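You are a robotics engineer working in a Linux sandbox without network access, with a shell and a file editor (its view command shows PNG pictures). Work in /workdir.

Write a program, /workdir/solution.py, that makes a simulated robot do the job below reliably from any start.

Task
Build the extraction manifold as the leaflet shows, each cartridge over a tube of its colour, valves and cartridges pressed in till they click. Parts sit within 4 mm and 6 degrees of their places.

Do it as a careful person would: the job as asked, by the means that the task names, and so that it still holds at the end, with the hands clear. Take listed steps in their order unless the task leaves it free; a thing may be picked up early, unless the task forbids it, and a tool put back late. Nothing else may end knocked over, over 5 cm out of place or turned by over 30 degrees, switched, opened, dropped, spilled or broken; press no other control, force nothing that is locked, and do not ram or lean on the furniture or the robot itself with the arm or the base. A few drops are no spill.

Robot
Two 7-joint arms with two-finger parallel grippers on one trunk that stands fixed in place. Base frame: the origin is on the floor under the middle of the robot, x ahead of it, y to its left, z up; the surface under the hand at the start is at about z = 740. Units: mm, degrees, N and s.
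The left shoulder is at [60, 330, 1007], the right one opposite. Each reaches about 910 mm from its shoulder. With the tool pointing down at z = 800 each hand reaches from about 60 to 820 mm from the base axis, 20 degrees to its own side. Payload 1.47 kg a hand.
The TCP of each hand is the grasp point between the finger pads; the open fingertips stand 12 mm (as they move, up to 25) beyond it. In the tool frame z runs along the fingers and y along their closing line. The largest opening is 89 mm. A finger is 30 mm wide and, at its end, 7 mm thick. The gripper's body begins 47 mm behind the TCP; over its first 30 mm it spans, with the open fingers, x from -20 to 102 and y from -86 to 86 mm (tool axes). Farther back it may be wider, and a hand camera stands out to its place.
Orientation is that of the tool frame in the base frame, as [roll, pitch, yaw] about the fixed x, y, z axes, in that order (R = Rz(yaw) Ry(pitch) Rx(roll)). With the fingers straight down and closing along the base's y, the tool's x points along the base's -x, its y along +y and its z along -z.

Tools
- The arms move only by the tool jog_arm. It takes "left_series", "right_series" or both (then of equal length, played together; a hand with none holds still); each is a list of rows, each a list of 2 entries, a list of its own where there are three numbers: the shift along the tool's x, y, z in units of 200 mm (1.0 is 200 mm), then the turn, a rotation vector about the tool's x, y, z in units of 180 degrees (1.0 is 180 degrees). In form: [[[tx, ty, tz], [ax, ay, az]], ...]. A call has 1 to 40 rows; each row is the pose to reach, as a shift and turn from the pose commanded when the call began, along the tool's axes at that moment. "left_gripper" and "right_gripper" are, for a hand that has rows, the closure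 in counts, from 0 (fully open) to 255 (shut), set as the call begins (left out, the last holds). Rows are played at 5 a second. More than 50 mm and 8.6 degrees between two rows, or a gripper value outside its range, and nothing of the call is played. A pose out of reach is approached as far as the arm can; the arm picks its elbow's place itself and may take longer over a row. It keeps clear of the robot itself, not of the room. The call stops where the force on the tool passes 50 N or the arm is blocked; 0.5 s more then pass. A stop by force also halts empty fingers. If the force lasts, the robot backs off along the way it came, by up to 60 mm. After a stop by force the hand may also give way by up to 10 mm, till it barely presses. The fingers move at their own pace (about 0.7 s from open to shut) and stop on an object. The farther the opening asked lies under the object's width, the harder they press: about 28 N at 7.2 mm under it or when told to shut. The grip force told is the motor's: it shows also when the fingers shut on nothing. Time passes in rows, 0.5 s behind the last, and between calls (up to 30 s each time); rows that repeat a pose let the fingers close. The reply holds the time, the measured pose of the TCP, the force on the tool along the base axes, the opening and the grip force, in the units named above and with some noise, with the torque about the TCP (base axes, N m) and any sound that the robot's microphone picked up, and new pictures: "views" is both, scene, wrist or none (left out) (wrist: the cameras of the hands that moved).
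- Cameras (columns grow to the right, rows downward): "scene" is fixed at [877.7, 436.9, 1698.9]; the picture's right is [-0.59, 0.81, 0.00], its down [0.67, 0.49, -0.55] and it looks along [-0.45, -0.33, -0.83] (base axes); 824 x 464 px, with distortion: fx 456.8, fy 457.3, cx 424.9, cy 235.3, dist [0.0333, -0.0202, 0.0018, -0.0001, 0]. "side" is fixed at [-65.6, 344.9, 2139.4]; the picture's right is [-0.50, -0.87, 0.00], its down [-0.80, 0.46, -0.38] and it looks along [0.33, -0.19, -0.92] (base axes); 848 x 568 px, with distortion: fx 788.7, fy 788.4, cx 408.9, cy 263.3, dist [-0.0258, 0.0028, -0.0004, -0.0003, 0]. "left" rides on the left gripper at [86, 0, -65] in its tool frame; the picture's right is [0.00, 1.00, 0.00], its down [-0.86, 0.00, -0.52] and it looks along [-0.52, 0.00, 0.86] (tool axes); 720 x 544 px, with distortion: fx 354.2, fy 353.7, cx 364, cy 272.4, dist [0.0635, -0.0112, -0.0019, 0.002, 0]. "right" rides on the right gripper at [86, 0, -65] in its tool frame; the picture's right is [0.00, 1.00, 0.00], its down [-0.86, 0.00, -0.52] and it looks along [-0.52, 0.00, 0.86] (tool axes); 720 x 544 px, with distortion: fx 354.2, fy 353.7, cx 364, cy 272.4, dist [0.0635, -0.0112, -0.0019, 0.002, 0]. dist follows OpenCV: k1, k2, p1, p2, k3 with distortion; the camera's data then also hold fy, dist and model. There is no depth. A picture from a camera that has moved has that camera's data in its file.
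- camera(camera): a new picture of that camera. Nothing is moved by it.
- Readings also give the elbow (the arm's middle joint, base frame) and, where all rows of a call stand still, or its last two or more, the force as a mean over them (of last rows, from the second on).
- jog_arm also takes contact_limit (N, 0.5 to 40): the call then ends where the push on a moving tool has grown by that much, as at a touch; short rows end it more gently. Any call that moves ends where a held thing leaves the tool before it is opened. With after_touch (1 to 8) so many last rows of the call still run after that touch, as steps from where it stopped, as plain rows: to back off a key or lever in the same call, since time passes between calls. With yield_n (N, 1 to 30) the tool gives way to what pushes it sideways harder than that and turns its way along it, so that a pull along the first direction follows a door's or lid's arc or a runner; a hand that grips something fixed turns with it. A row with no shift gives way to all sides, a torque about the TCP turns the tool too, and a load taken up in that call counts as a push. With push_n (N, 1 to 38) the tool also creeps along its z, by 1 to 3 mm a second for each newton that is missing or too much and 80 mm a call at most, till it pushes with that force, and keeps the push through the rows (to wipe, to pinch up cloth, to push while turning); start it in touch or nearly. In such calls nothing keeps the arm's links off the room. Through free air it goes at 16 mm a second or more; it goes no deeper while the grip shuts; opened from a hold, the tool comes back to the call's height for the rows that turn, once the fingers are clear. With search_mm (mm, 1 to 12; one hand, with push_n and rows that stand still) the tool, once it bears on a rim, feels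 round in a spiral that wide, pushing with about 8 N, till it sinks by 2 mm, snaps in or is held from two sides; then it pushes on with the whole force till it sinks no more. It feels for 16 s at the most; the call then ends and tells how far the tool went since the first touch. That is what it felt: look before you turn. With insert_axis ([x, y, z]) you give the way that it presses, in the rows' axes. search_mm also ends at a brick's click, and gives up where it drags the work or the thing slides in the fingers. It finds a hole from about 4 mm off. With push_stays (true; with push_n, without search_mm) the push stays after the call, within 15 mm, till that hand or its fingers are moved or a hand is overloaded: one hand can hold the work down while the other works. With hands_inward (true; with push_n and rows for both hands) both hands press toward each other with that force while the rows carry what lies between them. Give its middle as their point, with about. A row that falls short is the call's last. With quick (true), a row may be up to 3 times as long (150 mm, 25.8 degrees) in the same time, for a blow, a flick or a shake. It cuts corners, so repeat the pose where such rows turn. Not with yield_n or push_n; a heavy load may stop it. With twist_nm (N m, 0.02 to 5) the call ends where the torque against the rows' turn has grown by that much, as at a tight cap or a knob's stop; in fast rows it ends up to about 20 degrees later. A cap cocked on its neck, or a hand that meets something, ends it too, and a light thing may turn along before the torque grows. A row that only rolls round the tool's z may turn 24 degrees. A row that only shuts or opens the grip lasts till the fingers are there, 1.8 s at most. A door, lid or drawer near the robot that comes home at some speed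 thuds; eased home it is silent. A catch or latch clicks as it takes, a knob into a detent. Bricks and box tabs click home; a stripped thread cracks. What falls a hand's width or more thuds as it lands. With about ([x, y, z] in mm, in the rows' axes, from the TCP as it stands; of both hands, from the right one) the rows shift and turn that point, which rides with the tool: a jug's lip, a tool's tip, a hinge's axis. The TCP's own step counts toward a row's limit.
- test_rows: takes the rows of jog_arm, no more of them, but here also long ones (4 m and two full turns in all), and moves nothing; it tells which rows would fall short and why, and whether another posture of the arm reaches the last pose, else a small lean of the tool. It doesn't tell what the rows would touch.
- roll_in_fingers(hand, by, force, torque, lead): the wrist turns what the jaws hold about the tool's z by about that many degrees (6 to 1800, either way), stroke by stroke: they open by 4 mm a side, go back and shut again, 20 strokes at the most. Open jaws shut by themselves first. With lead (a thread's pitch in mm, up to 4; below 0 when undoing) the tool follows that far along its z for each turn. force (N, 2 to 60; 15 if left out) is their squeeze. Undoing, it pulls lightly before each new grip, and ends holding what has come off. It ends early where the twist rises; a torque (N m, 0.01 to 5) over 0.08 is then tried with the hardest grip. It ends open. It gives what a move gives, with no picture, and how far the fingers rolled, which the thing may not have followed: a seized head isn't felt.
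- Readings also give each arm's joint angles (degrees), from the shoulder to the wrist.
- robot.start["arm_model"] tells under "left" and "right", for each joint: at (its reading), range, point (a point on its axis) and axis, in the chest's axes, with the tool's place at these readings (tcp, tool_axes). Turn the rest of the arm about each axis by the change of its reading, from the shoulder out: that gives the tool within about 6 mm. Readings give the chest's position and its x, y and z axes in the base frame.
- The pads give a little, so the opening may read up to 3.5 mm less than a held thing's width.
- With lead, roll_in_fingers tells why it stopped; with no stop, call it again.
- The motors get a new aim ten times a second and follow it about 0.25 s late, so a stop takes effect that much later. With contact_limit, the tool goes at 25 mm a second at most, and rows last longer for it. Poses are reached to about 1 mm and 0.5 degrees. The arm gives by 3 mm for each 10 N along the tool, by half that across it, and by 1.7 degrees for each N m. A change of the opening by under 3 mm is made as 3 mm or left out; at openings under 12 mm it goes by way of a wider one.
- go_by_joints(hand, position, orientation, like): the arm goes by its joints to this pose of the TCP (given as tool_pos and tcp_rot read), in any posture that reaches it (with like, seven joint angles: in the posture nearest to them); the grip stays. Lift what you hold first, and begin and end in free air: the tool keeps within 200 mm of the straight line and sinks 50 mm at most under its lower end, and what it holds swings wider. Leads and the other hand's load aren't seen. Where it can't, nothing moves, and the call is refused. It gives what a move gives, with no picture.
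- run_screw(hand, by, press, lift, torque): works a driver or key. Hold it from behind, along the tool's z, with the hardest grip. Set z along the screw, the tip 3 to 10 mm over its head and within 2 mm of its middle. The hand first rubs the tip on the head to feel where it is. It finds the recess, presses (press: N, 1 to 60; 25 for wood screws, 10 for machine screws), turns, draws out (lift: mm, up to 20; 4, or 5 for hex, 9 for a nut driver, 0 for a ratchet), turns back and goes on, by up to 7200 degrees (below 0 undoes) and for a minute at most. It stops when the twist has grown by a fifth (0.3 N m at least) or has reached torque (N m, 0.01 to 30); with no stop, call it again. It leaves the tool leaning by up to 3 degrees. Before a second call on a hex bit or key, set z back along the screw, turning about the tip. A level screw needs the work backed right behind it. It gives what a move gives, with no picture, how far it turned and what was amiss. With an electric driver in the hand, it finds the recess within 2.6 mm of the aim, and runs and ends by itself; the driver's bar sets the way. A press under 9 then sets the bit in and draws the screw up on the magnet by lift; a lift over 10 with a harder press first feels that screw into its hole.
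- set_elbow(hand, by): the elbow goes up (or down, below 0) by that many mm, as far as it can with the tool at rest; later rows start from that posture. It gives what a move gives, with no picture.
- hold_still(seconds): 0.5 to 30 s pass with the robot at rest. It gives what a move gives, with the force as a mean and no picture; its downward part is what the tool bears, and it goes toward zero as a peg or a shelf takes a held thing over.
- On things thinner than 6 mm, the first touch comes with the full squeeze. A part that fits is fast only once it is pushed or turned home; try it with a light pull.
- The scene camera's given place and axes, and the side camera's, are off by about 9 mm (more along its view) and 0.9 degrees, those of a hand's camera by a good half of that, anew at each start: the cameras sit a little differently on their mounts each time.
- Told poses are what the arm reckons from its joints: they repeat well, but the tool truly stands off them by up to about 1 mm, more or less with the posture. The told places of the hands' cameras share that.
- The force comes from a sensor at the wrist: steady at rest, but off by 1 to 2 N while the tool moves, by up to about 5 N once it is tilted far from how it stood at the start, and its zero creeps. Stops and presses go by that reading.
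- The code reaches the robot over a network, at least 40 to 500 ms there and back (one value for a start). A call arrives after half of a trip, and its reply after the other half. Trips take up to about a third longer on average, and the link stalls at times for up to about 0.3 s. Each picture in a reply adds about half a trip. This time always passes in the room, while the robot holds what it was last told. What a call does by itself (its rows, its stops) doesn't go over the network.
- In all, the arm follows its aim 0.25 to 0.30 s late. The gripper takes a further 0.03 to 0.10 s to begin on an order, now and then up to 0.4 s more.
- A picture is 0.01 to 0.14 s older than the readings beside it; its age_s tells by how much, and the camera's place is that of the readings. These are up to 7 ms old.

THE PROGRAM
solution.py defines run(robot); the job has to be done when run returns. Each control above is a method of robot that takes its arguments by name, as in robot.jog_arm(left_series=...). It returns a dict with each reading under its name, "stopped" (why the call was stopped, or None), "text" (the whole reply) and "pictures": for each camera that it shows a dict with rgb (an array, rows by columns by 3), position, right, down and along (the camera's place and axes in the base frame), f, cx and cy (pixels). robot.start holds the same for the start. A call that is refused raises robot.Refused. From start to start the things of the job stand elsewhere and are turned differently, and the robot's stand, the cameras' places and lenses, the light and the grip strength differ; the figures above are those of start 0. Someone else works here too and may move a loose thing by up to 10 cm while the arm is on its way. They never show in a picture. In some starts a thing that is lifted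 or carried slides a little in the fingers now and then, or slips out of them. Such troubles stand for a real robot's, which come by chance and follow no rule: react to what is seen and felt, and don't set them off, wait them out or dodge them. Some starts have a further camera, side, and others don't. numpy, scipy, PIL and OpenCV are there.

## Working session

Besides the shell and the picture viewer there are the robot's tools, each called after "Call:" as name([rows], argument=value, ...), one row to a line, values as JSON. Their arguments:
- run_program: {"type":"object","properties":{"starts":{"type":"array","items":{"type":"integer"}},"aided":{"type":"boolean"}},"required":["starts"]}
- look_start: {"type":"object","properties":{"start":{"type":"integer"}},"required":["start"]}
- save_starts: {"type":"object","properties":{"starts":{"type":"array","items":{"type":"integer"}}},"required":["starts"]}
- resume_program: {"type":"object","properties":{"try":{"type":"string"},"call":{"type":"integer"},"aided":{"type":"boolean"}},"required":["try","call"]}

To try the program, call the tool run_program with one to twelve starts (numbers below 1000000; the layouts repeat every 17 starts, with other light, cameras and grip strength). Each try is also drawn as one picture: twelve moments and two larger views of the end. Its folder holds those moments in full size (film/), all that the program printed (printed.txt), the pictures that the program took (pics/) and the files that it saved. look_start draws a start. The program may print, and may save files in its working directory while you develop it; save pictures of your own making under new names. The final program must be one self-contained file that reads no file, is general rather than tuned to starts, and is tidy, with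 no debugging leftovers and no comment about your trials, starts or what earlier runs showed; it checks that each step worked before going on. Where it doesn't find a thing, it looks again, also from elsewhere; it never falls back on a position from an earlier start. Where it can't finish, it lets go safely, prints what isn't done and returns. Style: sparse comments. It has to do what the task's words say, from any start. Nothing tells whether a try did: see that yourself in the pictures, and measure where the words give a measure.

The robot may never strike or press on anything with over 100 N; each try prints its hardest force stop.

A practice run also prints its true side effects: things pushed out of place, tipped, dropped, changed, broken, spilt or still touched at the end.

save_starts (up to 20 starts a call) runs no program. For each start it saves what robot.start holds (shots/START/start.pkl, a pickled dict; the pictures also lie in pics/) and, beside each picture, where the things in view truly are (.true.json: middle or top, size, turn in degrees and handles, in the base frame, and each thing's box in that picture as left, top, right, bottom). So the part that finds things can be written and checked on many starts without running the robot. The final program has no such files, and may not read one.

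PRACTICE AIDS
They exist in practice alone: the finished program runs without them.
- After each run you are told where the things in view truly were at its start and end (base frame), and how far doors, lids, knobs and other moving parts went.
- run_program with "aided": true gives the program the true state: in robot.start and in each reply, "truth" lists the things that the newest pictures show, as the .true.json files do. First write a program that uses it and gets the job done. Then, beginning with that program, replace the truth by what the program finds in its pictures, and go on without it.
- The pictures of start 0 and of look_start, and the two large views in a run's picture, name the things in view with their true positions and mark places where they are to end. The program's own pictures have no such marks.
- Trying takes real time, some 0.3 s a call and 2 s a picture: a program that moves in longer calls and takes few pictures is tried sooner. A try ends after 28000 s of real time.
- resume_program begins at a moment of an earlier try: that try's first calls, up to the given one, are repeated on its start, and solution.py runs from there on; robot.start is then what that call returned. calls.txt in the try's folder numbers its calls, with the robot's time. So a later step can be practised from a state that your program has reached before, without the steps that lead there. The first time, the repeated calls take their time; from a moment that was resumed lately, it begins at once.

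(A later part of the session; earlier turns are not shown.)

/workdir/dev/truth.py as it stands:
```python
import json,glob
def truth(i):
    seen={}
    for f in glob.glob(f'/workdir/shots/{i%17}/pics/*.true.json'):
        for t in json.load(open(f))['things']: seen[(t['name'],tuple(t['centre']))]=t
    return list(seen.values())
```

```bash
cd /workdir && cat src/f_bench.py
```

```text
# ---------------------------------------------------------------- the bench and the grasps

FOOT = {RACK: 11.0, LID: 88.0}
TOP = {TUBE: 100.0, VALVE: 152.5, CARTRIDGE: 218.5}


class Step(collections.namedtuple("Step", "shape colour x y")):
    def __str__(self):
        return str(Thing(self.shape, None, self.colour))

    def place(self):
        """Where the part belongs, in the tank's frame."""
        if self.shape in FOOT:
            return Pose(FOOT[self.shape] * Z)
        return Pose((self.x, self.y, TOP[self.shape]), downward(90))


PORTS = [(colour, x, y) for y in (24.0, -24.0) for colour, x in COLUMNS.items()]
STAGES = [[Step(RACK, GREY, 0, 0)], [Step(TUBE, *port) for port in PORTS], [Step(LID, GREY, 0, 0)],
          [Step(VALVE, GREEN, x, y) for _, x, y in PORTS], [Step(CARTRIDGE, *port) for port in PORTS]]


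class Bench:
    """What is known of the things. `parts` holds what has been added to the tank, by step."""

    def __init__(self):
        self.standing, self.loose, self.parts = [], [], {}
        self.tank = self.front = None
        self.failed = []

    def manifold(self):
        return [self.tank, *self.parts.values()] if self.tank else []

    def scene(self):
        return self.standing + self.manifold()

    def boxes(self, but=None):
        return solids(thing for thing in self.scene() + self.loose if thing is not but)

    def get(self, shape):
        return next((thing for thing in self.scene() if thing.shape is shape), None)

    def has(self, shape):
        return any(step.shape is shape for step in self.parts)

    def remove(self, thing):
        for group in (self.standing, self.loose):
            group[:] = [other for other in group if other is not thing]

    def update(self, thing, views):
        """Corrects the place of a standing thing, or by it that of the manifold; returns how far it has moved."""
        whole = thing in self.manifold()
        others = [other for other in self.scene()
                  if other is not thing and not (whole and other.shape in (*TANKS, RACK, TUBE))]
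        found = find_again(thing, views, others)
        if found is None:
            raise Setback(f"the {thing} is not to be seen")
        change = found.pose @ thing.pose.inverse()
        moved = length(change(thing.points()) - thing.points()).max()
        for part in self.manifold() if whole else [thing]:
            part.pose = change @ part.pose
        return moved

    def update_manifold(self, views):
        return self.update(self.get(LID) if self.has(LID) else self.tank, views)

    def wanted(self):
        return (VALVE, CARTRIDGE) if self.has(LID) else (VALVE, CARTRIDGE, TUBE)

    def update_loose(self, views, near, radius):
        found = find_rods(self.wanted(), views, self.scene(), near, radius)
        self.loose = [old for old in self.loose if not any(overlap(old, new) for new in found)] + found
        return found

    def spots(self):
        return plan((self.front + 190, 110), (190, 480), 20, TABLE).reshape(-1, 3)

    def free_spots(self, near, room):
        """Bare places on the bench, the nearest first."""
        spots = self.spots()
        gaps = np.minimum(*(clearance(spots + height * Z, self.boxes()) for height in (5, 100)))
        spots, gaps = spots[gaps > room], gaps[gaps > room]
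        return spots[np.argsort(length(spots - near) - 4 * np.minimum(gaps, room + 30))]

    def failures(self, pose):
        """How often a grasp like this one has failed."""
        return sum(length(pose.p - other.p) < 4 and np.trace(pose.R.T @ other.R) > 2.95 for other in self.failed)


class Grasp:
    def __init__(self, arm, pose, opening, final):
        self.arm, self.pose, self.opening, self.final = arm, pose, round(opening), final

    def room(self, boxes):
        return clearance(self.pose(gripper_skin(self.opening)), boxes, 10).min()

    def reachable(self):
        return self.arm.chain.reaches(self.pose, self.arm.above(self.pose, self.opening))


def pinch(arm, rod, yaw, lean, aside, gap, final=False):
    """A grasp of a lying rod; `yaw` counts from its axis and `aside` from its middle."""
    yaw += heading(rod.pose.R[:, 2])
    R, ahead = downward(yaw, lean), turn(Z, yaw)[:, 0]
    middle = rod.pose(rod.shape.length / 2 * Z) + aside * ahead
    offsets = rod.points() - middle
    extent = offsets[np.abs(offsets @ ahead) < 20] @ R[:, 1]
    tip = middle + R[:, 1] * (extent.max() + extent.min()) / 2 + ahead * np.clip(0.6 * lean, -12, 12)
    tip[2] = TABLE + 1.2 + 15 * abs(R[2, 0])
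    shut = min(np.ptp(extent), rod.shape.length)
    return Grasp(arm, Pose(tip - fingertip(shut) * R[:, 2], R), np.ptp(extent) + 2 * gap, final)


def handover_pinch(arm, rod, gap):
    return pinch(arm, rod, 180, 0, rod.shape.length / 2 - rod.shape.across, gap, final=True)


def pinches(arm, rod):
    """All sorts of grasps of a lying rod, each with its cost."""
    for quarter, skew, lean, aside, gap in itertools.product(
            range(4), range(-40, 41, 8), (0, -15, 15, -30, 30), (0, -5, 5, -10, 10), (5, 2.5)):
        lengthwise = quarter % 2
        sway = rod.shape.length / 2 * abs(np.sin(np.radians(skew)))
        if not lengthwise or (abs(skew) < 30 and sway + abs(aside) < 13):
            cost = (0.15 * abs(skew)) ** 2 + 0.3 * abs(lean) + (0.4 + 0.3 * lengthwise) * abs(aside) + 3 * lengthwise + 5 - gap
            yield cost, (arm, rod, 90 * quarter + skew, lean, aside, gap)


def grasp_lying(rod, arms, bench):
    """The grasp for the handover if there is room for it, else the best grasp to fetch the rod out."""
    boxes = [box for box in bench.boxes(but=rod) if box.distance(rod.pose.p) < 330]
    for arm, gap in itertools.product(arms, (8, 5)):
        grasp = handover_pinch(arm, rod, gap)
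        if arm.side == "right" and grasp.room(boxes) > 2 and bench.failures(grasp.pose) < 2 and grasp.reachable():
            return grasp
    best, least, beyond = None, np.inf, set()
    options = [(cost + 0.01 * length(rod.pose.p - arm.chain.shoulder), terms) for arm in arms for cost, terms in pinches(arm, rod)]
    for cost, terms in sorted(options, key=lambda option: option[0]):
        if cost > least:
            break
        grasp = pinch(*terms)
        if grasp.opening > 88 or terms[:4] in beyond:
            continue
        room = grasp.room(boxes)
        cost += 8 * max(0.0, 3 - room) + 15 * bench.failures(grasp.pose)
        if room > -1 and cost < least:
            if grasp.reachable():
                best, least = grasp, cost
            else:
                beyond.add(terms[:4])
    return best


def grasp_upright(rod, arms, bench):
    """A grasp from above, by the first of the arms that reaches."""
    for arm in arms:
        yaws = ([rod.pose.yaw + 180] if rod.shape.tap and arm.side == "left" else
                heading(arm.chain.shoulder - rod.pose.p) + np.array([0, 45, -45, 90, -90]))
        for yaw in yaws:
            pose = Pose(rod.pose.p + (fingertip(16) - rod.shape.depth) * Z, downward(yaw))
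            grasp = Grasp(arm, pose, 2 * rod.shape.radius + 14, arm.side == "left")
            if grasp.room(bench.boxes(but=rod)) > 2 and bench.failures(pose) < 2 and grasp.reachable():
                return grasp
    return None
```

```bash
cd /workdir && cat src/g_job.py
```

```text
# ---------------------------------------------------------------- the job

OVERVIEW = {"left": ((300, 450, 0, 20), (300, 150, 0, 20), (600, 150, 180, 0), (600, 450, 180, 0)),
            "right": ((300, -300, 0, 20), (330, -20, 0, 20), (600, -20, 180, 0), (600, -300, 180, 0))}
CALIBRATION = ((240, 180, 0), (240, 90, 0), (260, 0, 40), (260, -90, 40), (240, -90, 5))
OFFER = Pose((0, 0, 200), frame(Y - Z, -Y - Z))


def spiral(pitch, rings):
    return np.vstack([0 * Z] + [k * pitch * spokes(6 * k, k / 2) for k in range(1, rings + 1)])


def lean(rod):
    return np.degrees(np.arccos(min(1.0, -rod.pose.R[2, 2])))


def offer_axes(hand):
    return frame(hand.R[:, 0], -hand.R[:, 2])


def offer_views(hand, top):
    return [Pose(top, offer_axes(hand)) @ Pose(-55 * Z, turn(Z, roll)) for roll in (-35, 35)]


class Job:
    def __init__(self, robot):
        self.robot, self.bench = robot, Bench()
        self.left, self.right = self.arms = [Arm(robot, side, self.bench) for side in ("left", "right")]
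        self.left.other, self.right.other = self.right, self.left
        self.surveys, self.faults = 0, {}

    # looking

    def overview(self):
        shift, views = spiral(30, 1)[self.surveys % 7], []
        self.surveys += 1
        for arm in self.arms:
            arm.other.park()
            for x, y, yaw, pitch in OVERVIEW[arm.side]:
                R = downward(yaw, pitch - LENS_TILT)
                pose = Pose(shift + (x, y, 1160) - R @ LENS.p, R)
                arm.travel(arm.above(pose))
                views.append(arm.look())
            if not arm.mount.any():
                views += self.calibrate(arm, views[-4:])
        return views

    def calibrate(self, arm, views):
        stand = find_by_dots(LOW_STAND, views)
        if stand is None:
            raise Setback("the valve stand is not to be seen")
        close = []
        for distance, yaw, pitch in CALIBRATION:
            R = downward(arm.sign * yaw, pitch - LENS_TILT)
            pose = Pose(stand.pose(20 * Z) - R @ LENS(distance * Z), R)
            if arm.chain.reaches(pose):
                arm.travel(pose)
                close.append(arm.look())
        if calibrate(views + close, [stand]) < 18:
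            arm.mount[:] = 0
            raise Setback(f"the {arm.side} camera could not be calibrated")
        return close

    def survey(self):
        """Finds all things afresh."""
        bench, views = self.bench, self.overview()
        high = [view for view in views if view.pose.p[2] > 1100]
        if bench.tank:
            bench.update_manifold(high)
        taken = [thing.shape.name for thing in (*bench.manifold(), self.left.load) if thing]
        standing = []
        for shape in (LOW_STAND, HIGH_STAND, HIGH_STAND, LID, RACK, TANK, LEAFLET):
            if shape.name not in taken:
                area = ((760, 200), (140, 330)) if shape is LEAFLET else ()
                standing.append(find_standing(shape, high, standing + bench.manifold(), *area))
                if standing[-1] is None:
                    raise Setback(f"the {shape.name} is not to be seen")
        bench.tank = bench.tank or standing.pop(-2)
        bench.standing, bench.front = standing, bench.front or standing[0].pose.p[0] - 40
        bench.loose = find_rods(bench.wanted(), views, bench.scene())

    def inspect(self, thing, distance=300):
        """Looks closely at a standing thing, following it if it was moved."""
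        for _ in range(3):
            top = thing.pose(span(*thing.shape.half, (thing.shape.top - 1, thing.shape.top)).skin(60))
            if self.bench.update(thing, self.left.views_of(top, distance)) < 15:
                return
        raise Setback(f"the {thing} is not where it was")

    def inspect_rod(self, rod, arm):
        """Looks closely at a loose rod and around it; returns the rod as it is found now."""
        bench = self.bench
        shown = rod.points()[rod.shape.points[:, 2] < (28 if rod.upright else 99)]
        views = arm.views_of(shown, 230, 40 if rod.upright else 10, screens(bench.scene()))
        for stand in bench.standing:
            if stand.shape in (LOW_STAND, HIGH_STAND) and clearance(rod.pose.p[None], stand.boxes())[0] < 90:
                bench.update(stand, views)
        bench.remove(rod)
        found = bench.update_loose(views, rod.mark, 125)
        return next((new for new in found if (new.shape, new.colour) == (rod.shape, rod.colour)
                     and length(new.mark - rod.mark) < 12), None)

    def aim(self, place, offset=0 * Z):
        """Looks at the manifold from over the load's place, given in the tank's frame; returns the picture."""
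        arm, bench = self.left, self.bench
        for _ in range(3):
            arm.travel(arm.above(arm.carrying(bench.tank.pose @ place)) @ Pose(offset))
            view = arm.look()
            if bench.update_manifold([view.without(screens([arm.held()]))]) < 10:
                return view
        raise Setback("the tank is not where it was")

    # taking and putting

    def pick(self, grasp, thing, widths):
        arm, bench = grasp.arm, self.bench
        arm.other.park()
        hover = arm.above(grasp.pose, grasp.opening)
        bench.failed.append(grasp.pose)
        arm.travel(hover)
        arm.jog(grasp.pose + min(hover.p[2] - grasp.pose.p[2], 110) * Z, width=grasp.opening, rest=2)
        if arm.feel(grasp.pose, 5) > 3.5:
            raise Setback(f"something is in the way of the {thing}")
        if arm.reply["stopped"]:
            arm.nudge(0.8 * Z)
        arm.grip(thing, widths)
        arm.grasp = grasp
        bench.failed.pop()
        bench.remove(thing)
        if thing.shape not in FOOT and not thing.upright:
            self.draw_out(arm)
        arm.rise()

    def draw_out(self, arm):
        """Takes the load from under any overhang before it is lifted."""
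        points = np.vstack([arm.pose(arm.skin()) + height * Z for height in (3, 20, 40)])
        boxes = [box for box in self.bench.boxes() if box.distance(arm.pose.p) < 150]
        shift = max(spiral(2, 5), key=lambda shift: clearance(points + shift, boxes, 2.0).min() - 0.1 * length(shift))
        if shift.any():
            arm.nudge(shift + 3 * Z, step=2)

    def lower(self, arm, goal, rim, pitch=1.5):
        """Lowers the load through an opening `rim` above its place, trying round about if it lands on the rim."""
        for offset in spiral(pitch, 2):
            arm.jog(goal + offset + (rim + 5) * Z)
            if arm.feel(goal + offset - 4 * Z, 5) < 4 + rim / 2:
                return
            arm.nudge(5 * Z)
        raise Setback(f"the {arm.load} does not go in")

    def let_go(self, arm, spread=9):
        thing = arm.held()
        arm.open(min(arm.width + spread, 89))
        arm.rise()
        return thing

    def handy(self, place, load, yaws):
        """The place turned by one of the yaws, so that the left hand reaches it."""
        options = [Pose(place.p, turn(Z, yaw) @ place.R) for yaw in yaws]
        tools = [self.bench.tank.pose @ option @ load.inverse() for option in options]
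        for tool, option in sorted(zip(tools, options), key=lambda pair: self.left.awkwardness(pair[0])):
            if self.left.chain.reaches(tool, tool + 110 * Z):
                return option
        raise Setback("the tank is out of reach")

    def lay_down(self, arm):
        """Sets the load down as it was taken, on a bare place where it can be taken in the right way."""
        bench, grasp, shape = self.bench, arm.grasp, arm.load.shape
        was, plate = arm.load.at(grasp.pose @ arm.load.pose), shape in FOOT
        middle, boxes = was.points().mean(0) * (1, 1, 0) + TABLE * Z, bench.boxes()
        spots = bench.free_spots(middle, 115 if plate else shape.length / 2 + 25)
        for spot, yaw in itertools.product(spots, (0, 45, -45, 90, -90, 135, -135, 180)):
            change = Pose(spot, turn(Z, yaw)) @ Pose(-middle)
            thing, down = was.at(change @ was.pose), Grasp(arm, change @ grasp.pose, grasp.opening, False)
            up = down if plate else handover_pinch(self.right, thing, 8)
            near = 300 < length((spot - up.arm.chain.shoulder)[:2]) < 660
            if near and min(down.room(boxes), up.room(boxes)) > 9 and down.reachable() and up.reachable():
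                arm.travel(arm.above(down.pose))
                arm.jog(down.pose + 30 * Z)
                arm.feel(down.pose - 4 * Z)
                self.let_go(arm)
                return (bench.standing if plate else bench.loose).append(thing)
        raise Setback(f"there is no room for the {was}")

    def stand_up(self, arm):
        """Stands the load in the free hole that is nearest to the left arm."""
        bench, shape = self.bench, arm.load.shape
        holes = [(hole, stand) for stand in bench.standing if stand.shape is (LOW_STAND if shape is VALVE else HIGH_STAND)
                 for hole in stand.places() if all(length((rod.pose.p - hole)[:2]) > 25 for rod in bench.loose)]
        for hole, stand in sorted(holes, key=lambda pair: length(pair[0] - self.left.chain.shoulder)):
            top = lowest_top(shape, hole)
            hand = downward(heading(arm.chain.shoulder - hole))
            goal = arm.carrying(Pose(top, frame(-Z, hand @ arm.load.pose.R[:, 0])))
            if arm.chain.reaches(goal, arm.above(goal)):
                arm.travel(arm.above(goal))
                before = stand.pose
                bench.update(stand, [arm.look()])
                self.lower(arm, stand.pose @ before.inverse() @ goal, hole[2] - top[2] + shape.length)
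                return bench.loose.append(self.let_go(arm))
        raise Setback(f"there is no free hole for the {arm.load}")

    def put_away(self, arm):
        along_fingers = arm.load.shape not in FOOT and arm.load.pose.R[2, 2] > 0.8
        (self.stand_up if along_fingers else self.lay_down)(arm)

    # rack and lid

    def put_plate(self, step):
        arm, bench, shape = self.left, self.bench, step.shape
        if not arm.load:
            thing = bench.get(shape)
            self.inspect(bench.tank)
            self.inspect(thing)
            poses = [thing.pose @ Pose((0, 0, shape.top + 5 + fingertip(14)), downward(yaw)) for yaw in (90, -90)]
            grasps = [Grasp(arm, pose, 44, True) for pose in sorted(poses, key=arm.awkwardness)]
            grasp = next((grasp for grasp in grasps if grasp.reachable()), None)
            if grasp is None:
                raise Setback(f"the {thing} is out of reach")
            self.pick(grasp, thing, (9, 17))
        place = self.handy(step.place(), arm.load.pose, (0, 180))
        view = self.aim(place, (-60, 0, -135))
        arm.holds(fit(arm.held(), [view], (2, 0.5, 2, 0.5, 2, 2), axes=arm.pose.R))
        goal = arm.carrying(bench.tank.pose @ place)
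        arm.travel(arm.above(goal))
        self.lower(arm, goal, TANK.top - FOOT[shape])
        bench.parts[step] = Thing(shape, bench.tank.pose @ step.place())
        bench.tank.shape = FILLED_TANK
        self.let_go(arm, 30)

    # rods

    def choose(self, step):
        rods = [rod for rod in self.bench.loose if (rod.shape, rod.colour) == (step.shape, step.colour)]
        if step.shape is TUBE:
            return sorted(rods, key=lambda rod: length(rod.pose.p - self.left.chain.shoulder) - 1000 * rod.upright)
        return sorted(rods, key=lambda rod: -clearance(rod.points(), self.bench.boxes(but=rod), 60).min())

    def grasp_for(self, rod, arms):
        return (grasp_upright if rod.upright else grasp_lying)(rod, arms, self.bench)

    def fetch(self, step):
        """Ends with the left hand holding the step's rod from above."""
        for _ in range(6):
            grasps = ((rod, self.grasp_for(rod, self.arms)) for rod in self.choose(step))
            rod, grasp = next(((rod, grasp) for rod, grasp in grasps if grasp), (None, None))
            if rod is None:
                raise Setback(f"no {step} is to be had")
            rod = self.inspect_rod(rod, grasp.arm)
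            grasp = rod and (self.grasp_for(rod, [grasp.arm]) or self.grasp_for(rod, self.arms))
            if not grasp:
                continue
            self.pick(grasp, rod, (8, 90))
            if grasp.final:
                return self.hand_over() if grasp.arm is self.right else None
            self.put_away(grasp.arm)
        raise Setback(f"no {step} could be taken")

    def offer(self):
        """The right hand's pose for the handover: over bare bench, against which the rod shows well."""
        left, right = self.arms
        top = OFFER(right.load.pose.p)
        sights = [top - eye for eye in (view(LENS.p) for view in offer_views(OFFER, top))] + [-Z]
        behind = np.array([top + sight * (z - top[2]) / sight[2] for sight in sights for z in (5, 45, 120)])
        spots = self.bench.spots()
        spots = spots[spots[:, 0] > self.bench.front + 20]
        gaps = clearance(spots[:, None] + behind, self.bench.boxes(), 45).min(1)
        for spot in spots[np.argsort(length(spots[:, :2] - (400, -60)) - 12 * gaps)]:
            hand, views = OFFER + spot, offer_views(OFFER, top + spot)
            if (all(arm.chain.reaches(pose) and arm.above(pose).p[2] == pose.p[2]
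                    for arm, pose in ((right, hand), (left, views[0]), (left, views[1])))):
                return hand
        raise Setback("there is no room for the handover")

    def hand_over(self):
        left, right = self.arms
        right.travel(self.offer())
        rod, axes, views = right.held(), offer_axes(right.pose), []
        for pose in offer_views(right.pose, rod.pose.p):
            left.travel(pose)
            views.append(left.look())
        rod = measure_offered(rod, views, right.boxes(), axes)
        right.holds(rod)
        rod = rod if rod.shape.tap else rod.at(Pose(rod.pose.p, frame(rod.pose.R[:, 2], axes[:, 0])))
        grip = rod.pose @ Pose((rod.shape.depth - fingertip(14)) * Z)
        left.travel(grip @ Pose(-45 * Z))
        left.jog(grip @ Pose(-22 * Z), width=36, rest=3)
        if left.feel(grip) > 4:
            raise Setback(f"the left hand cannot get at the {rod}")
        left.grip(rod, (8, 23))
        right.open(right.width + 24)
        right.nudge(-70 * right.pose.R[:, 2])
        left.nudge(-40 * left.pose.R[:, 2])
        right.park()

    def gauge(self, place):
        """Finds how the left hand holds its rod, from a touch of its tip on the bench and a picture."""
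        arm, bench = self.left, self.bench
        for spot in bench.free_spots(bench.tank.pose.p, 60):
            goal = arm.carrying(Pose(spot + arm.load.shape.length * Z, bench.tank.pose.R @ place.R))
            if clearance(goal(arm.skin()), bench.boxes(), 30).min() > 25 and arm.chain.reaches(goal, arm.above(goal)):
                break
        else:
            raise Setback("there is no bare place on the bench")
        arm.travel(arm.above(goal))
        arm.jog(goal + 15 * Z)
        arm.feel(goal - 25 * Z, 3, step=2)
        rod = arm.held()
        arm.holds(rod.at(rod.pose + (TABLE - rod.tip[2]) * Z))
        arm.nudge(25 * Z)
        view = arm.look()
        arm.holds(measure_held(arm.held(), view, arm.pose.R))

    def bear(self, goal, push, zero):
        """One step toward pressing down with that force, with the hand kept over its goal."""
        arm = self.left
        force = arm.force - zero
        more = np.clip(push - force[2], -18, 8)
        outward = unit((arm.pose.p - arm.chain.shoulder) * (1, 1, 0))
        aside = (goal.p - arm.pose.p + GIVE_ACROSS * force) * (1, 1, 0) - GIVE_OUTWARD * more * outward
        arm.nudge(aside - GIVE_ALONG * more * Z, 0.7 * rotvec(goal.R @ arm.pose.R.T), rest=1)
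        return (arm.force - zero)[2]

    def press(self, goal):
        """Presses down until it clicks or nothing gives; returns how far above the goal the hand stayed."""
        arm = self.left
        arm.jog(goal + 12 * Z, rest=1)
        zero, arm.clicked = arm.force, False
        arm.feel(goal, 3, step=1)
        for _ in range(14):
            push, height = self.bear(goal, 46, zero), arm.pose.p[2] - goal.p[2]
            if arm.clicked or push > 43 or height < -5 or (push > 20 and height > 6):
                break
        for _ in range(4):
            if self.bear(goal, 1, zero) < 6:
                break
        return height

    def press_top(self, seat):
        """Presses a rod home with the ends of the shut fingers."""
        arm = self.left
        goal = self.over(seat) + fingertip(0) * Z
        arm.travel(arm.above(goal, 0))
        arm.nudge(width=0, rest=4)
        self.press(goal)
        arm.rise()

    def over(self, seat):
        """The left hand's pose at the top of a rod on the lid, with the closing line along the lid."""
        place = self.handy(Pose(self.bench.tank.pose.local(seat.p), downward(90)), Pose(), (0, 180))
        return self.bench.tank.pose @ place

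    def trim(self, seat):
        """Turns the held valve's tap to where it belongs."""
        arm = self.left
        view, rod = arm.look(), arm.held()
        rod = measure_slide(rod.at(rod.pose + (seat.p[2] - rod.pose.p[2]) * Z), view, arm.pose.R)
        error = wrap(seat.yaw - rod.pose.yaw)
        if 1.5 < abs(error) < 30:
            arm.jog(turned(arm.pose, turn(Z, error), seat.p))

    def put_tube(self, step):
        arm, bench = self.left, self.bench
        arm.load.pose.R = np.eye(3)
        place = self.handy(step.place(), arm.load.pose, (0, 180))
        view, rack = self.aim(place), bench.get(RACK)
        rack.pose = fit_standing(rack, [view], bench.tank.boxes()[:4] + arm.held().boxes(), 1, reaches=(3, 2, 1.5, 1)).pose
        seat = rack.pose @ (place - FOOT[RACK] * Z)
        self.lower(arm, arm.carrying(seat), RACK.top - 4)
        bench.parts[step] = Thing(TUBE, seat, step.colour)
        self.let_go(arm, 7)

    def plug_in(self, step):
        arm, bench = self.left, self.bench
        place = self.handy(step.place(), Pose(arm.load.pose.p), (0,) if step.shape.tap else (0, 180))
        for offset in spiral(1.5, 1):
            self.gauge(place)
            view, rod = self.aim(place), arm.held()
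            if length(measure_slide(rod, view, arm.pose.R).mark - rod.mark) > 1.2:
                continue
            seat = bench.tank.pose @ place
            height = self.press(arm.carrying(seat) + offset)
            if arm.clicked or height < 6:
                break
            arm.nudge(10 * Z)
        else:
            raise Setback(f"the {step} does not go in")
        if step.shape.tap:
            self.trim(seat)
        bench.parts[step] = Thing(step.shape, seat, step.colour)
        self.let_go(arm, 7)
        if not arm.clicked:
            self.audit([step])

    # checking

    def audit(self, steps):
        """Looks at the rods of these steps and mends what is amiss."""
        bench = self.bench
        for chances in (3, 2, 1, 0):
            rods = {step: bench.parts[step] for step in steps}
            views = self.left.views_of(np.array([rod.mark for rod in rods.values()]), 210, 40, count=3)
            bench.update_manifold(views)
            mended = False
            for step, rod in rods.items():
                others = [other for other in bench.parts.values() if other is not rod and other.shape is not RACK]
                found = measure_seated(rod, views, screens(others))
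                fault = self.faults[step] = self.fault(found, rod)
                if fault and chances and step.shape is not TUBE and fault != "missing":
                    self.press_top(Pose(found.pose.p * (1, 1, 0) + rod.pose.p[2] * Z)) if fault == "not home" else self.straighten(found, rod)
                    mended = True
            if not mended:
                return

    @staticmethod
    def fault(found, rod):
        if found.support < 0.25:
            return "missing"
        if lean(found) > 4:
            return "leaning"
        if found.tip[2] > rod.tip[2] + 2.2:
            return "not home"
        if rod.shape.tap and abs(wrap(found.pose.yaw - rod.pose.yaw)) > 3.5:
            return "turned"
        return None

    def straighten(self, found, rod):
        arm = self.left
        seat = rod.pose if rod.shape.tap else self.over(rod.pose)
        found = found if rod.shape.tap else found.at(Pose(found.pose.p, frame(found.pose.R[:, 2], seat.R[:, 0])))
        grip = found.pose @ Pose((rod.shape.depth - fingertip(14)) * Z)
        arm.travel(arm.above(grip, 30))
        arm.jog(grip @ Pose(-20 * Z), width=30, rest=4)
        if arm.feel(grip) < 4:
            arm.grip(found, (8, 23))
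            goal = arm.carrying(seat + (found.pose.p[2] - seat.p[2]) * Z)
            for _ in range(2):
                arm.jog(goal, step=2)
        arm.open(30)
        arm.rise()

    # the whole

    def recover(self):
        """Draws the hands back; the right one sets down what it holds."""
        left, right = self.arms
        for arm in self.arms:
            if not arm.load:
                arm.open(min(max(arm.width, 24) + 6, 89))
        if left.load and right.load:
            right.open(right.width + 24)
        if length(left.pose.p - right.pose.p) < 130:
            for arm in self.arms[::1 if right.load else -1]:
                arm.nudge(-60 * arm.pose.R[:, 2])
        for arm in self.arms:
            arm.rise()
        if right.load:
            left.park()
            self.put_away(right)

    def persist(self, action, *arguments):
        """Carries an action out, looking at everything afresh after each setback."""
        for tries in range(6):
            try:
                if tries:
                    self.recover()
                if tries or not self.bench.tank:
                    self.survey()
                action(*arguments)
                return True
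            except (Setback, self.robot.Refused) as setback:
                print("Setback:", setback)
        return False

    def put(self, step):
        if step in self.bench.parts:
            return
        if step.shape in FOOT:
            return self.put_plate(step)
        if not self.left.load:
            self.fetch(step)
        self.put_tube(step) if step.shape is TUBE else self.plug_in(step)

    def build(self):
        for stage in STAGES:
            if not all(self.persist(self.put, step) for step in stage):
                return
            if len(stage) > 1:
                self.persist(self.audit, stage + STAGES[3] * (stage is STAGES[4]))

    def finish(self):
        for arm in self.arms:
            if arm.load:
                self.put_away(arm)
            arm.park()
        for step in itertools.chain(*STAGES):
            fault = self.faults.get(step) if step in self.bench.parts else "not put in"
            if fault:
                print(f"Not done: the {step} is {fault}")


def run(robot):
    job = Job(robot)
    job.build()
    job.finish()
```

```bash
cd /workdir && cat build.py dev/wrap.py dev/hooks.py dev/replay.py dev/brief.sh; nproc; free -g; ls runs | tail -10
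```

```text
import glob, sys
src = '\n\n'.join(open(f).read() for f in sorted(glob.glob('/workdir/src/*.py')))
if len(sys.argv) > 1:
    args = sys.argv[2:]
    replay = [a for a in args if ':' in a]
    for a in args:
        if a.endswith('.py'): src += '\n\n' + open(a).read()
    src += '\n\nOPT = %r\n' % {a.split('=')[0]: int(a.split('=')[1]) for a in args if '=' in a}
    src += '\n\nREPLAY = %r\n' % (replay[0] if replay else None) + open('/workdir/dev/wrap.py').read()
open('/workdir/solution.py', 'w').write(src)
OPT = globals().get('OPT', {})
import pickle, time as _time, traceback, sys as _sys, os as _os
np.set_printoptions(precision=1, suppress=True, linewidth=220)
LOG = open('log.txt', 'w', buffering=1); CALLS = [0]; TRUTH = {}
def log(*a): print('  #', *a, file=LOG)
def pack(reply):
    r = dict(reply)
    r['pictures'] = {k: {**p, 'rgb': cv2.imencode('.png', p['rgb'][..., ::-1], [cv2.IMWRITE_PNG_COMPRESSION, 1])[1]} for k, p in (reply.get('pictures') or {}).items() if k in ('left', 'right', 'scene')}
    return r
def unpack(r):
    return {**r, 'pictures': {k: {**p, 'rgb': cv2.imdecode(p['rgb'], 1)[..., ::-1].copy()} for k, p in r['pictures'].items()}}
def records(path):
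    out = []
    with open(path, 'rb') as f:
        while True:
            try: out.append(pickle.load(f))
            except EOFError: return out
class EndOfTape(BaseException): pass
class Recorder:
    def __init__(s, robot, tape=None, out='rec.pkl'):
        s.robot, s.tape, s.out = robot, tape or [], open(out, 'wb')
        s.Refused = robot.Refused if robot else type('Refused', (Exception,), {})
        first = s.tape.pop(0) if s.tape else ('start', {}, pack(robot.start))
        pickle.dump(first, s.out); s.start = unpack(first[2])
    def __getattr__(s, name):
        def call(**kw):
            CALLS[0] += 1
            if s.tape:
                n, _, r = s.tape.pop(0)
                if n != name: log('TAPE MISMATCH', n, name); raise EndOfTape
            elif s.robot is None: raise EndOfTape
            else:
                try: r = pack(getattr(s.robot, name)(**kw))
                except s.Refused as e: r = str(e)
            pickle.dump((name, kw, r), s.out); s.out.flush()
            f = _sys._getframe(1); stack = []
            while f:
                if f.f_code.co_name not in ('nudge', 'command', 'run', 'persist', 'build', 'put', '<module>', 'plain_run', 'logged', '<genexpr>', '<listcomp>') and 'self' in f.f_locals: stack.append(f.f_code.co_name)
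                f = f.f_back
            side = kw.get('hand') or ('left' if 'left_series' in kw else 'right')
            if isinstance(r, str):
                print(CALLS[0], '>'.join(stack[::-1]), 'REFUSED', r[:200], file=LOG); raise s.Refused(r)
            extra = [l[:70] for l in r['text'].split('\n') if not l.startswith(('left', 'right', 'chest', 'time', 'picture', 'truth')) and 'changed by as much' not in l and l.strip()]
            print(CALLS[0], '>'.join(stack[::-1][-4:]), side[0], np.array(r[side + '_tool_pos']), 'F', np.array(r[side + '_ft_force']), 'w', r[side + '_width'],
                  'PIC' if r['pictures'] else '', 'touch' if 'changed by as much' in r['text'] else '', *extra, file=LOG)
            if r.get('truth'): TRUTH['now'] = r['truth']
            return unpack(r)
        return call
_print = print
def print(*a, **k):
    _print(*a, **k)
    if 'file' not in k:
        _print('>>>', *a, file=LOG); SETBACKS[0] += 1
        if SETBACKS[0] >= OPT.get('stop', 99): raise RuntimeError('dev stop')
SETBACKS = [0]
if _os.path.exists('/workdir/dev/hooks.py'): exec(open('/workdir/dev/hooks.py').read())
STATE = {}
SHAPES = {s.name: s for s in (LEAFLET, LOW_STAND, HIGH_STAND, LID, RACK, TANK, VALVE, CARTRIDGE, TUBE)}
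def save_state(job):
    b = job.bench; pk = lambda t: (t.shape.name, t.pose.p, t.pose.R, t.colour)
    out = {k: [pk(t) for t in getattr(b, k)] for k in ('standing', 'loose')}
    out['built'] = [pk(t) for t in b.manifold()]
    out.update(front=b.front, mounts=[a.mount for a in job.arms], surveys=job.surveys, calls=CALLS[0])
    pickle.dump(out, open(f'state{CALLS[0]}.pkl', 'wb')); log('state', CALLS[0])
def load_state(job, st):
    un = lambda k: [Thing(SHAPES[n], Pose(p, R), c) for n, p, R, c in st[k]]
    b = job.bench; b.standing, b.loose = un('standing'), un('loose'); b.tank, *rest = un('built')
    for t in rest:
        b.parts[min((s for s in itertools.chain(*STAGES) if s.shape is t.shape), key=lambda s: length(b.tank.pose(s.place().p) - t.pose.p))] = t
    if rest: b.tank.shape = FILLED_TANK
    b.front, job.surveys = st['front'], st['surveys']
    for a, m in zip(job.arms, st['mounts']): a.mount[:] = m
if 'Job' in globals():
    _init, _persist = Job.__init__, Job.persist
    def _new_init(self, robot):
        _init(self, robot)
        if STATE: load_state(self, STATE)
    def _new_persist(job, action, arg):
        if isinstance(arg, Step) and arg in job.bench.parts: return True
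        if STATE and not isinstance(arg, Step) and CALLS[0] == STATE['calls'] and (not OPT.get('audit') or len(job.bench.parts) != {TUBE: 7, VALVE: 14, CARTRIDGE: 20}[arg[0].shape]): return True
        if job.bench.tank: save_state(job)
        if isinstance(arg, Step) and len(job.bench.parts) >= OPT.get('upto', 99): raise RuntimeError('dev upto')
        return _persist(job, action, arg)
    Job.__init__, Job.persist = _new_init, _new_persist
plain_run = run
def run(robot):
    tape = None
    if REPLAY and REPLAY.count(':') == 1:
        path, n = REPLAY.split(':'); tape = records(f'/workdir/runs/{path}/rec.pkl')[:int(n) + 1]
    elif REPLAY:
        path, _, n = REPLAY.split(':'); STATE.update(pickle.load(open(f'/workdir/runs/{path}/state{n}.pkl', 'rb'))); CALLS[0] = int(n)
        pickle.dump(STATE, open('state_first.pkl', 'wb'))
    t0 = _time.time()
    try: plain_run(Recorder(robot, tape))
    except Exception: _print(traceback.format_exc()[-300:]); traceback.print_exc(file=LOG)
    _print('calls', CALLS[0], 'real %.0f cpu %.0f' % (_time.time() - t0, _time.process_time()))
def near_truth(name, p):
    ts = [t for t in TRUTH.get('now', []) if name in t['name']]
    return min(ts, key=lambda t: length(np.array(t['centre']) - p)) if ts else None
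def describe(t):
    if t is None: return 'None'
    if isinstance(t.shape, Rod):
        c = t.pose((3.5, 0, 17.5) if t.shape is VALVE else (0, 0, t.shape.length / 2)); s = f'{t} {c} ax {t.pose.R[:, 2].round(2).tolist()} x {t.pose.R[:, 0].round(2).tolist()}'
    else:
        c = t.pose((0, -15, 56.5) if t.shape in TANKS else (0, 0, (t.shape.knob or 0) / 2)); s = f'{t} {c} yaw {t.pose.yaw:.1f}'
    tr = near_truth(t.shape.name, c)
    if tr and length(np.array(tr['centre']) - c) < 25: s += f" TRUE err {c - tr['centre']} yaw {tr['yaw']} tilt {tr['tilt']}"
    return s + f' sup {t.support:.2f}/{t.seen}'
def trace(owner, name, show):
    f = getattr(owner, name) if owner else globals()[name]
    def logged(*a, **k):
        r = f(*a, **k)
        try: log(name, show(r, *a))
        except Exception as e: log(name, 'hook failed', repr(e))
        return r
    setattr(owner, name, logged) if owner else globals().__setitem__(name, logged)
trace(None, 'calibrate', lambda r, v, t: f'{r} {v[0].mount.round(2).tolist()}')
trace(None, 'find_again', lambda r, t, *a: describe(r) + (f' moved {r.pose.p - t.pose.p}' if r else ''))
trace(None, 'measure_offered', lambda r, t, v, b, axes: describe(r) + f' shift {(r.pose.p - t.pose.p) @ axes} roll {heading(r.pose.R[:, 0] @ axes):.0f} tilt {np.degrees(r.pose.R[:, 2] @ axes)[:2]}')
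trace(None, 'measure_held', lambda r, t, v, axes: describe(r) + f' tipshift {(r.pose(r.shape.length * Z) - t.pose(r.shape.length * Z)) @ axes} roll {heading(r.pose.R[:, 0] @ axes):.1f} tilt {np.degrees(r.pose.R[:, 2] @ axes)[:2]}')
trace(Job, 'inspect_rod', lambda r, *a: describe(r))
trace(Job, 'survey', lambda r, s, *a: ' '.join(f'{t}{t.pose.p[:2].round().astype(int).tolist()}{t.support:.2f}' for t in s.bench.standing + s.bench.loose))
trace(Job, 'grasp_for', lambda g, s, rod, *a: g and f'{rod} {g.arm.side} final {g.final} open {g.opening} yaw {wrap(heading(-g.pose.R[:, 0]) - heading(rod.pose.R[:, 2])):.0f} lean {np.degrees(np.arccos(-g.pose.R[2, 2].clip(-1, 1))):.0f} room {g.room(s.bench.boxes(but=rod)):.1f}')
trace(None, 'measure_slide', lambda r, t, v, axes: f'mark {(r.mark - t.mark) @ axes} roll {wrap(r.pose.yaw - t.pose.yaw):.1f} yaw {wrap(r.pose.yaw + 90):.1f} ' + describe(r).split('] ')[-1])
trace(None, 'measure_seated', lambda r, t, *a: f'{r} dz {r.tip[2] - t.tip[2]:.1f} lean {lean(r):.1f} roll {wrap(r.pose.yaw - t.pose.yaw):.1f} yaw {wrap(r.pose.yaw + 90):.1f} ' + describe(r).split('TRUE')[-1])
trace(Job, 'press', lambda r, s, goal, *a: f'height {r:.1f} click {s.left.clicked} goal {goal.p}')
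trace(Job, 'put', lambda r, s, step: '=' * 20 + describe(s.bench.parts[step]))
"""exec this, then job = replay(RUN, first_state_call or None, last_call): replays a tape offline with the current src."""
import os, sys, glob
exec(open('/workdir/dev/lab.py').read()); lab_records = records
def tape_of(name):
    """call number -> record"""
    rec = lab_records(name); f = glob.glob(f'/workdir/runs/{name}*/state_first.pkl')
    return dict(enumerate(rec, pickle.load(open(f[0], 'rb'))['calls'] if f else 0))
def replay(name, first=0, last=99999, out='/workdir/tmp/replay'):
    global REPLAY
    os.makedirs(out, exist_ok=True); os.chdir(out); REPLAY = None
    if 'Recorder' not in globals(): exec(open('/workdir/dev/wrap.py').read(), globals())
    T = tape_of(name); CALLS[0] = first; STATE.clear()
    if first: STATE.update(pickle.load(open((glob.glob(f'/workdir/runs/{name}*/state{first}.pkl') + glob.glob(f'/workdir/runs/{name}*/state_first.pkl'))[0], 'rb')))
    tape = [T[k] for k in sorted(T) if first <= k <= last]
    tape[0] = ('start', {}, {**T[min(T)][2], **tape[0][2]})
    job = Job(Recorder(None, tape, '/dev/null'))
    try: job.build()
    except EndOfTape: pass
    except Exception: traceback.print_exc()
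    os.chdir('/workdir'); job.M = {a.side: a.mount for a in job.arms}; job.T = T; return job
#!/bin/bash
# brief.sh RUN : the notable lines of a log
grep -E "^  #|^>>>|heard|REFUSED|stopped|Error|File" /workdir/runs/$1*/log.txt | grep -vE "find_again (stand|valve stand|lid|tank) .*moved \[ ?-?0\.[0-9]? +-?0\.|# state" | sed -E 's/ ax \[[^]]*\] x \[[^]]*\]//; s/ +/ /g; s/^ # //' | cut -c1-${2:-170}
2
               total        used        free      shared  buff/cache   available
Mem:               3           0           3           0           0           3
Swap:              0           0           0
016_start0
017_start0
018_start0
019_start0
020_start0
021_start0
022_start0
023_start0
024_start0
025_start0
```

```bash
cd /workdir; cat dev/lab.py; tail -60 runs/025_start0/log.txt | cut -c1-220
```

```text
import glob, pickle, sys, time, json
sys.path.insert(0, '/workdir/dev')
for _f in sorted(glob.glob('/workdir/src/*.py')): exec(compile(open(_f).read(), _f, 'exec'))
np.set_printoptions(precision=2, suppress=True, linewidth=200)
from truth import truth
def load(name, mounts):
    d = pickle.load(open(name + '.pkl', 'rb')); d['rgb'] = cv2.imread(name + '.png')[..., ::-1].copy(); r = d['reply']
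    side = min(('left', 'right'), key=lambda s: length(np.array(r[s + '_tool_pos']) - d['position']) if s + '_tool_pos' in r else 1e9)
    side = d.get('side', side)
    tool = Pose(r[side + '_tool_pos'], Rotation.from_euler('xyz', r[side + '_tcp_rot'], degrees=True).as_matrix())
    v = View(d, mounts[side], [b.moved(tool) for b in gripper(r[side + '_width'])[:10]])
    v.tool, v.side, v.name, v.reply = tool, side, name.split('/')[-1], r
    return v
def load_start(i):
    mounts = {'left': np.zeros(6), 'right': np.zeros(6)}
    return {f.split('/')[-1][:-4]: load(f[:-4], mounts) for f in sorted(glob.glob(f'/workdir/data/{i}/*.pkl'))}, mounts
def draw(view, things=(), boxes=(), k=1, crop=None, occl=(), gamma=.8):
    im = cv2.resize((255 * (view.rgb[..., ::-1] / 255.) ** gamma).astype(np.uint8), None, fx=k, fy=k, interpolation=cv2.INTER_CUBIC)
    px = lambda uv: tuple(np.round((np.array(uv) + .5) * k - .5).astype(int).clip(-9999, 9999).tolist())
    for b in boxes:
        c = np.array(list(itertools.product((-1, 1), repeat=3))); uv = view.project(b.pose(c * b.half))
        for i in range(8):
            for j in range(i):
                if (c[i] != c[j]).sum() == 1: cv2.line(im, px(uv[i]), px(uv[j]), (0, 255, 255), 1)
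    for t in things:
        m = match_edges(view, t, t.pose, 1, occl)
        if m is None: continue
        for uv, c in zip(view.project(t.pose(m[0])), m[3]): cv2.circle(im, px(uv), 1, (255, 255, 0) if c > .5 else (255, 0, 255), -1)
    if crop is not None:
        c = px(view.project(np.array(crop[0], float))); im = cv2.getRectSubPix(im, (crop[1], crop[1]), (float(c[0]), float(c[1])))
    cv2.putText(im, view.name, (3, 12), 0, .4, (0, 255, 0)); return im
def sheet(ims, c, out='/workdir/tmp/m.png'):
    ims = list(ims)
    while len(ims) % c: ims.append(ims[0] * 0)
    cv2.imwrite(out, np.vstack([np.hstack(ims[k:k + c]) for k in range(0, len(ims), c)]))
def load_all(i):
    V, M = load_start(i); MM = pickle.load(open('/workdir/tmp/mounts.pkl', 'rb'))
    for s in M: M[s][:] = MM[i][s]
    shapes = {s.name: s for s in (LEAFLET, LOW_STAND, HIGH_STAND, LID, RACK, TANK)}
    return V, M, [Thing(shapes[n], Pose(p, R)) for n, p, R in pickle.load(open('/workdir/tmp/scenes.pkl', 'rb'))[i]]
def load_rods(i):
    shapes = {s.name: s for s in (VALVE, CARTRIDGE, TUBE)}
    return [Thing(shapes[n], Pose(p, R), c) for n, p, R, c in pickle.load(open(f'/workdir/tmp/rods{i}.pkl', 'rb'))]
def roll_of(t):
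    return heading(frame(t.pose.R[:, 2], Z).T @ t.pose.R[:, 0])
def records(run):
    out = []
    with open(glob.glob(f'/workdir/runs/{run}*/rec.pkl')[0], 'rb') as f:
        while True:
            try: out.append(pickle.load(f))
            except EOFError: return out
def tool_of(r, side): return Pose(r[side + '_tool_pos'], Rotation.from_euler('xyz', r[side + '_tcp_rot'], degrees=True).as_matrix())
def rec_view(rec, k, mounts=None):
    r = rec[k][2]; side, p = next((s, p) for s, p in r['pictures'].items() if s in ('left', 'right'))
    v = View({**p, 'rgb': cv2.imdecode(p['rgb'], 1)[..., ::-1].copy()}, mounts[side] if mounts else np.zeros(6), [b.moved(tool_of(r, side)) for b in gripper(r[side + '_width'])[:10]])
    v.name, v.side, v.reply, v.tool = str(k), side, r, tool_of(r, side); return v
615 fetch>inspect_rod>views_of>travel r [ 702.3 -204.8  913. ] F [ 0.1 -0.4 -0.4] w 88.4  
616 fetch>inspect_rod>views_of>look r [ 702.4 -205.   912.8] F [ 0.3 -0.5 -0.5] w 88.4 PIC 
  # inspect_rod red cartridge [ 677.2 -123.5  748.9] ax [-0.15, 0.99, -0.03] x [-0.0, 0.03, 1.0] sup 0.89/282
  # grasp_for red cartridge right final True open 32 yaw 180 lean 0 room 10.0
617 fetch>pick>travel r [ 675.5 -112.7  908.8] F [ 0.3 -0.4 -0.6] w 88.4  
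618 fetch>pick>jog r [ 675.3 -112.2  876.9] F [ 0.4 -0.5 -0.3] w 32.4  
619 fetch>pick>feel>jog r [ 675.9 -112.3  766.4] F [ 0.3 -0.5 -0.2] w 32.4  
620 fetch>pick>grip r [ 676.  -112.4  766.4] F [ 0.2 -0.5 -0.2] w 15.2  
621 fetch>pick>rise>jog r [ 675.6 -112.8  910.2] F [ 0.3 -0.5 -0.5] w 15.2  
622 fetch>hand_over>travel REFUSED it found no way there; nothing moved
623 fetch>hand_over>travel r [ 675.3 -113.   949.8] F [ 0.3 -0.3 -0.4] w 15.2  
624 fetch>hand_over>travel REFUSED it found no way there; nothing moved
625 fetch>hand_over>travel r [ 674.9 -112.9 1030.1] F [ 0.3 -0.6 -0.5] w 14.8  
626 fetch>hand_over>travel REFUSED it found no way there; nothing moved
627 fetch>hand_over>travel REFUSED it found no way there; nothing moved
628 fetch>hand_over>travel REFUSED it found no way there; nothing moved
629 fetch>hand_over>travel REFUSED it found no way there; nothing moved
>>> Setback: the right arm has no free way
Traceback (most recent call last):
  File "solution.py", line 1652, in persist
    action(*arguments)
    ~~~~~~^^^^^^^^^^^^
  File "<string>", line 16, in logged
  File "solution.py", line 1664, in put
    self.fetch(step)
    ~~~~~~~~~~^^^^^^
  File "solution.py", line 1438, in fetch
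    return self.hand_over() if grasp.arm is self.right else None
           ~~~~~~~~~~~~~~^^
  File "solution.py", line 1460, in hand_over
    right.travel(self.offer())
    ~~~~~~~~~~~~^^^^^^^^^^^^^^
  File "solution.py", line 985, in travel
    raise Setback(f"the {self.side} arm has no free way")
<run_path>.Setback: the right arm has no free way

During handling of the above exception, another exception occurred:

Traceback (most recent call last):
  File "solution.py", line 1788, in run
    try: plain_run(Recorder(robot, tape))
         ~~~~~~~~~^^^^^^^^^^^^^^^^^^^^^^^
  File "solution.py", line 1687, in run
    job.build()
    ~~~~~~~~~^^
  File "solution.py", line 1669, in build
    if not all(self.persist(self.put, step) for step in stage):
           ~~~^^^^^^^^^^^^^^^^^^^^^^^^^^^^^^^^^^^^^^^^^^^^^^^^
  File "solution.py", line 1669, in <genexpr>
    if not all(self.persist(self.put, step) for step in stage):
               ~~~~~~~~~~~~^^^^^^^^^^^^^^^^
  File "solution.py", line 1777, in _new_persist
    return _persist(job, action, arg)
  File "solution.py", line 1655, in persist
    print("Setback:", setback)
    ~~~~~^^^^^^^^^^^^^^^^^^^^^
  File "solution.py", line 1748, in print
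    if SETBACKS[0] >= OPT.get('stop', 99): raise RuntimeError('dev stop')
                                           ^^^^^^^^^^^^^^^^^^^^^^^^^^^^^^
RuntimeError: dev stop
```

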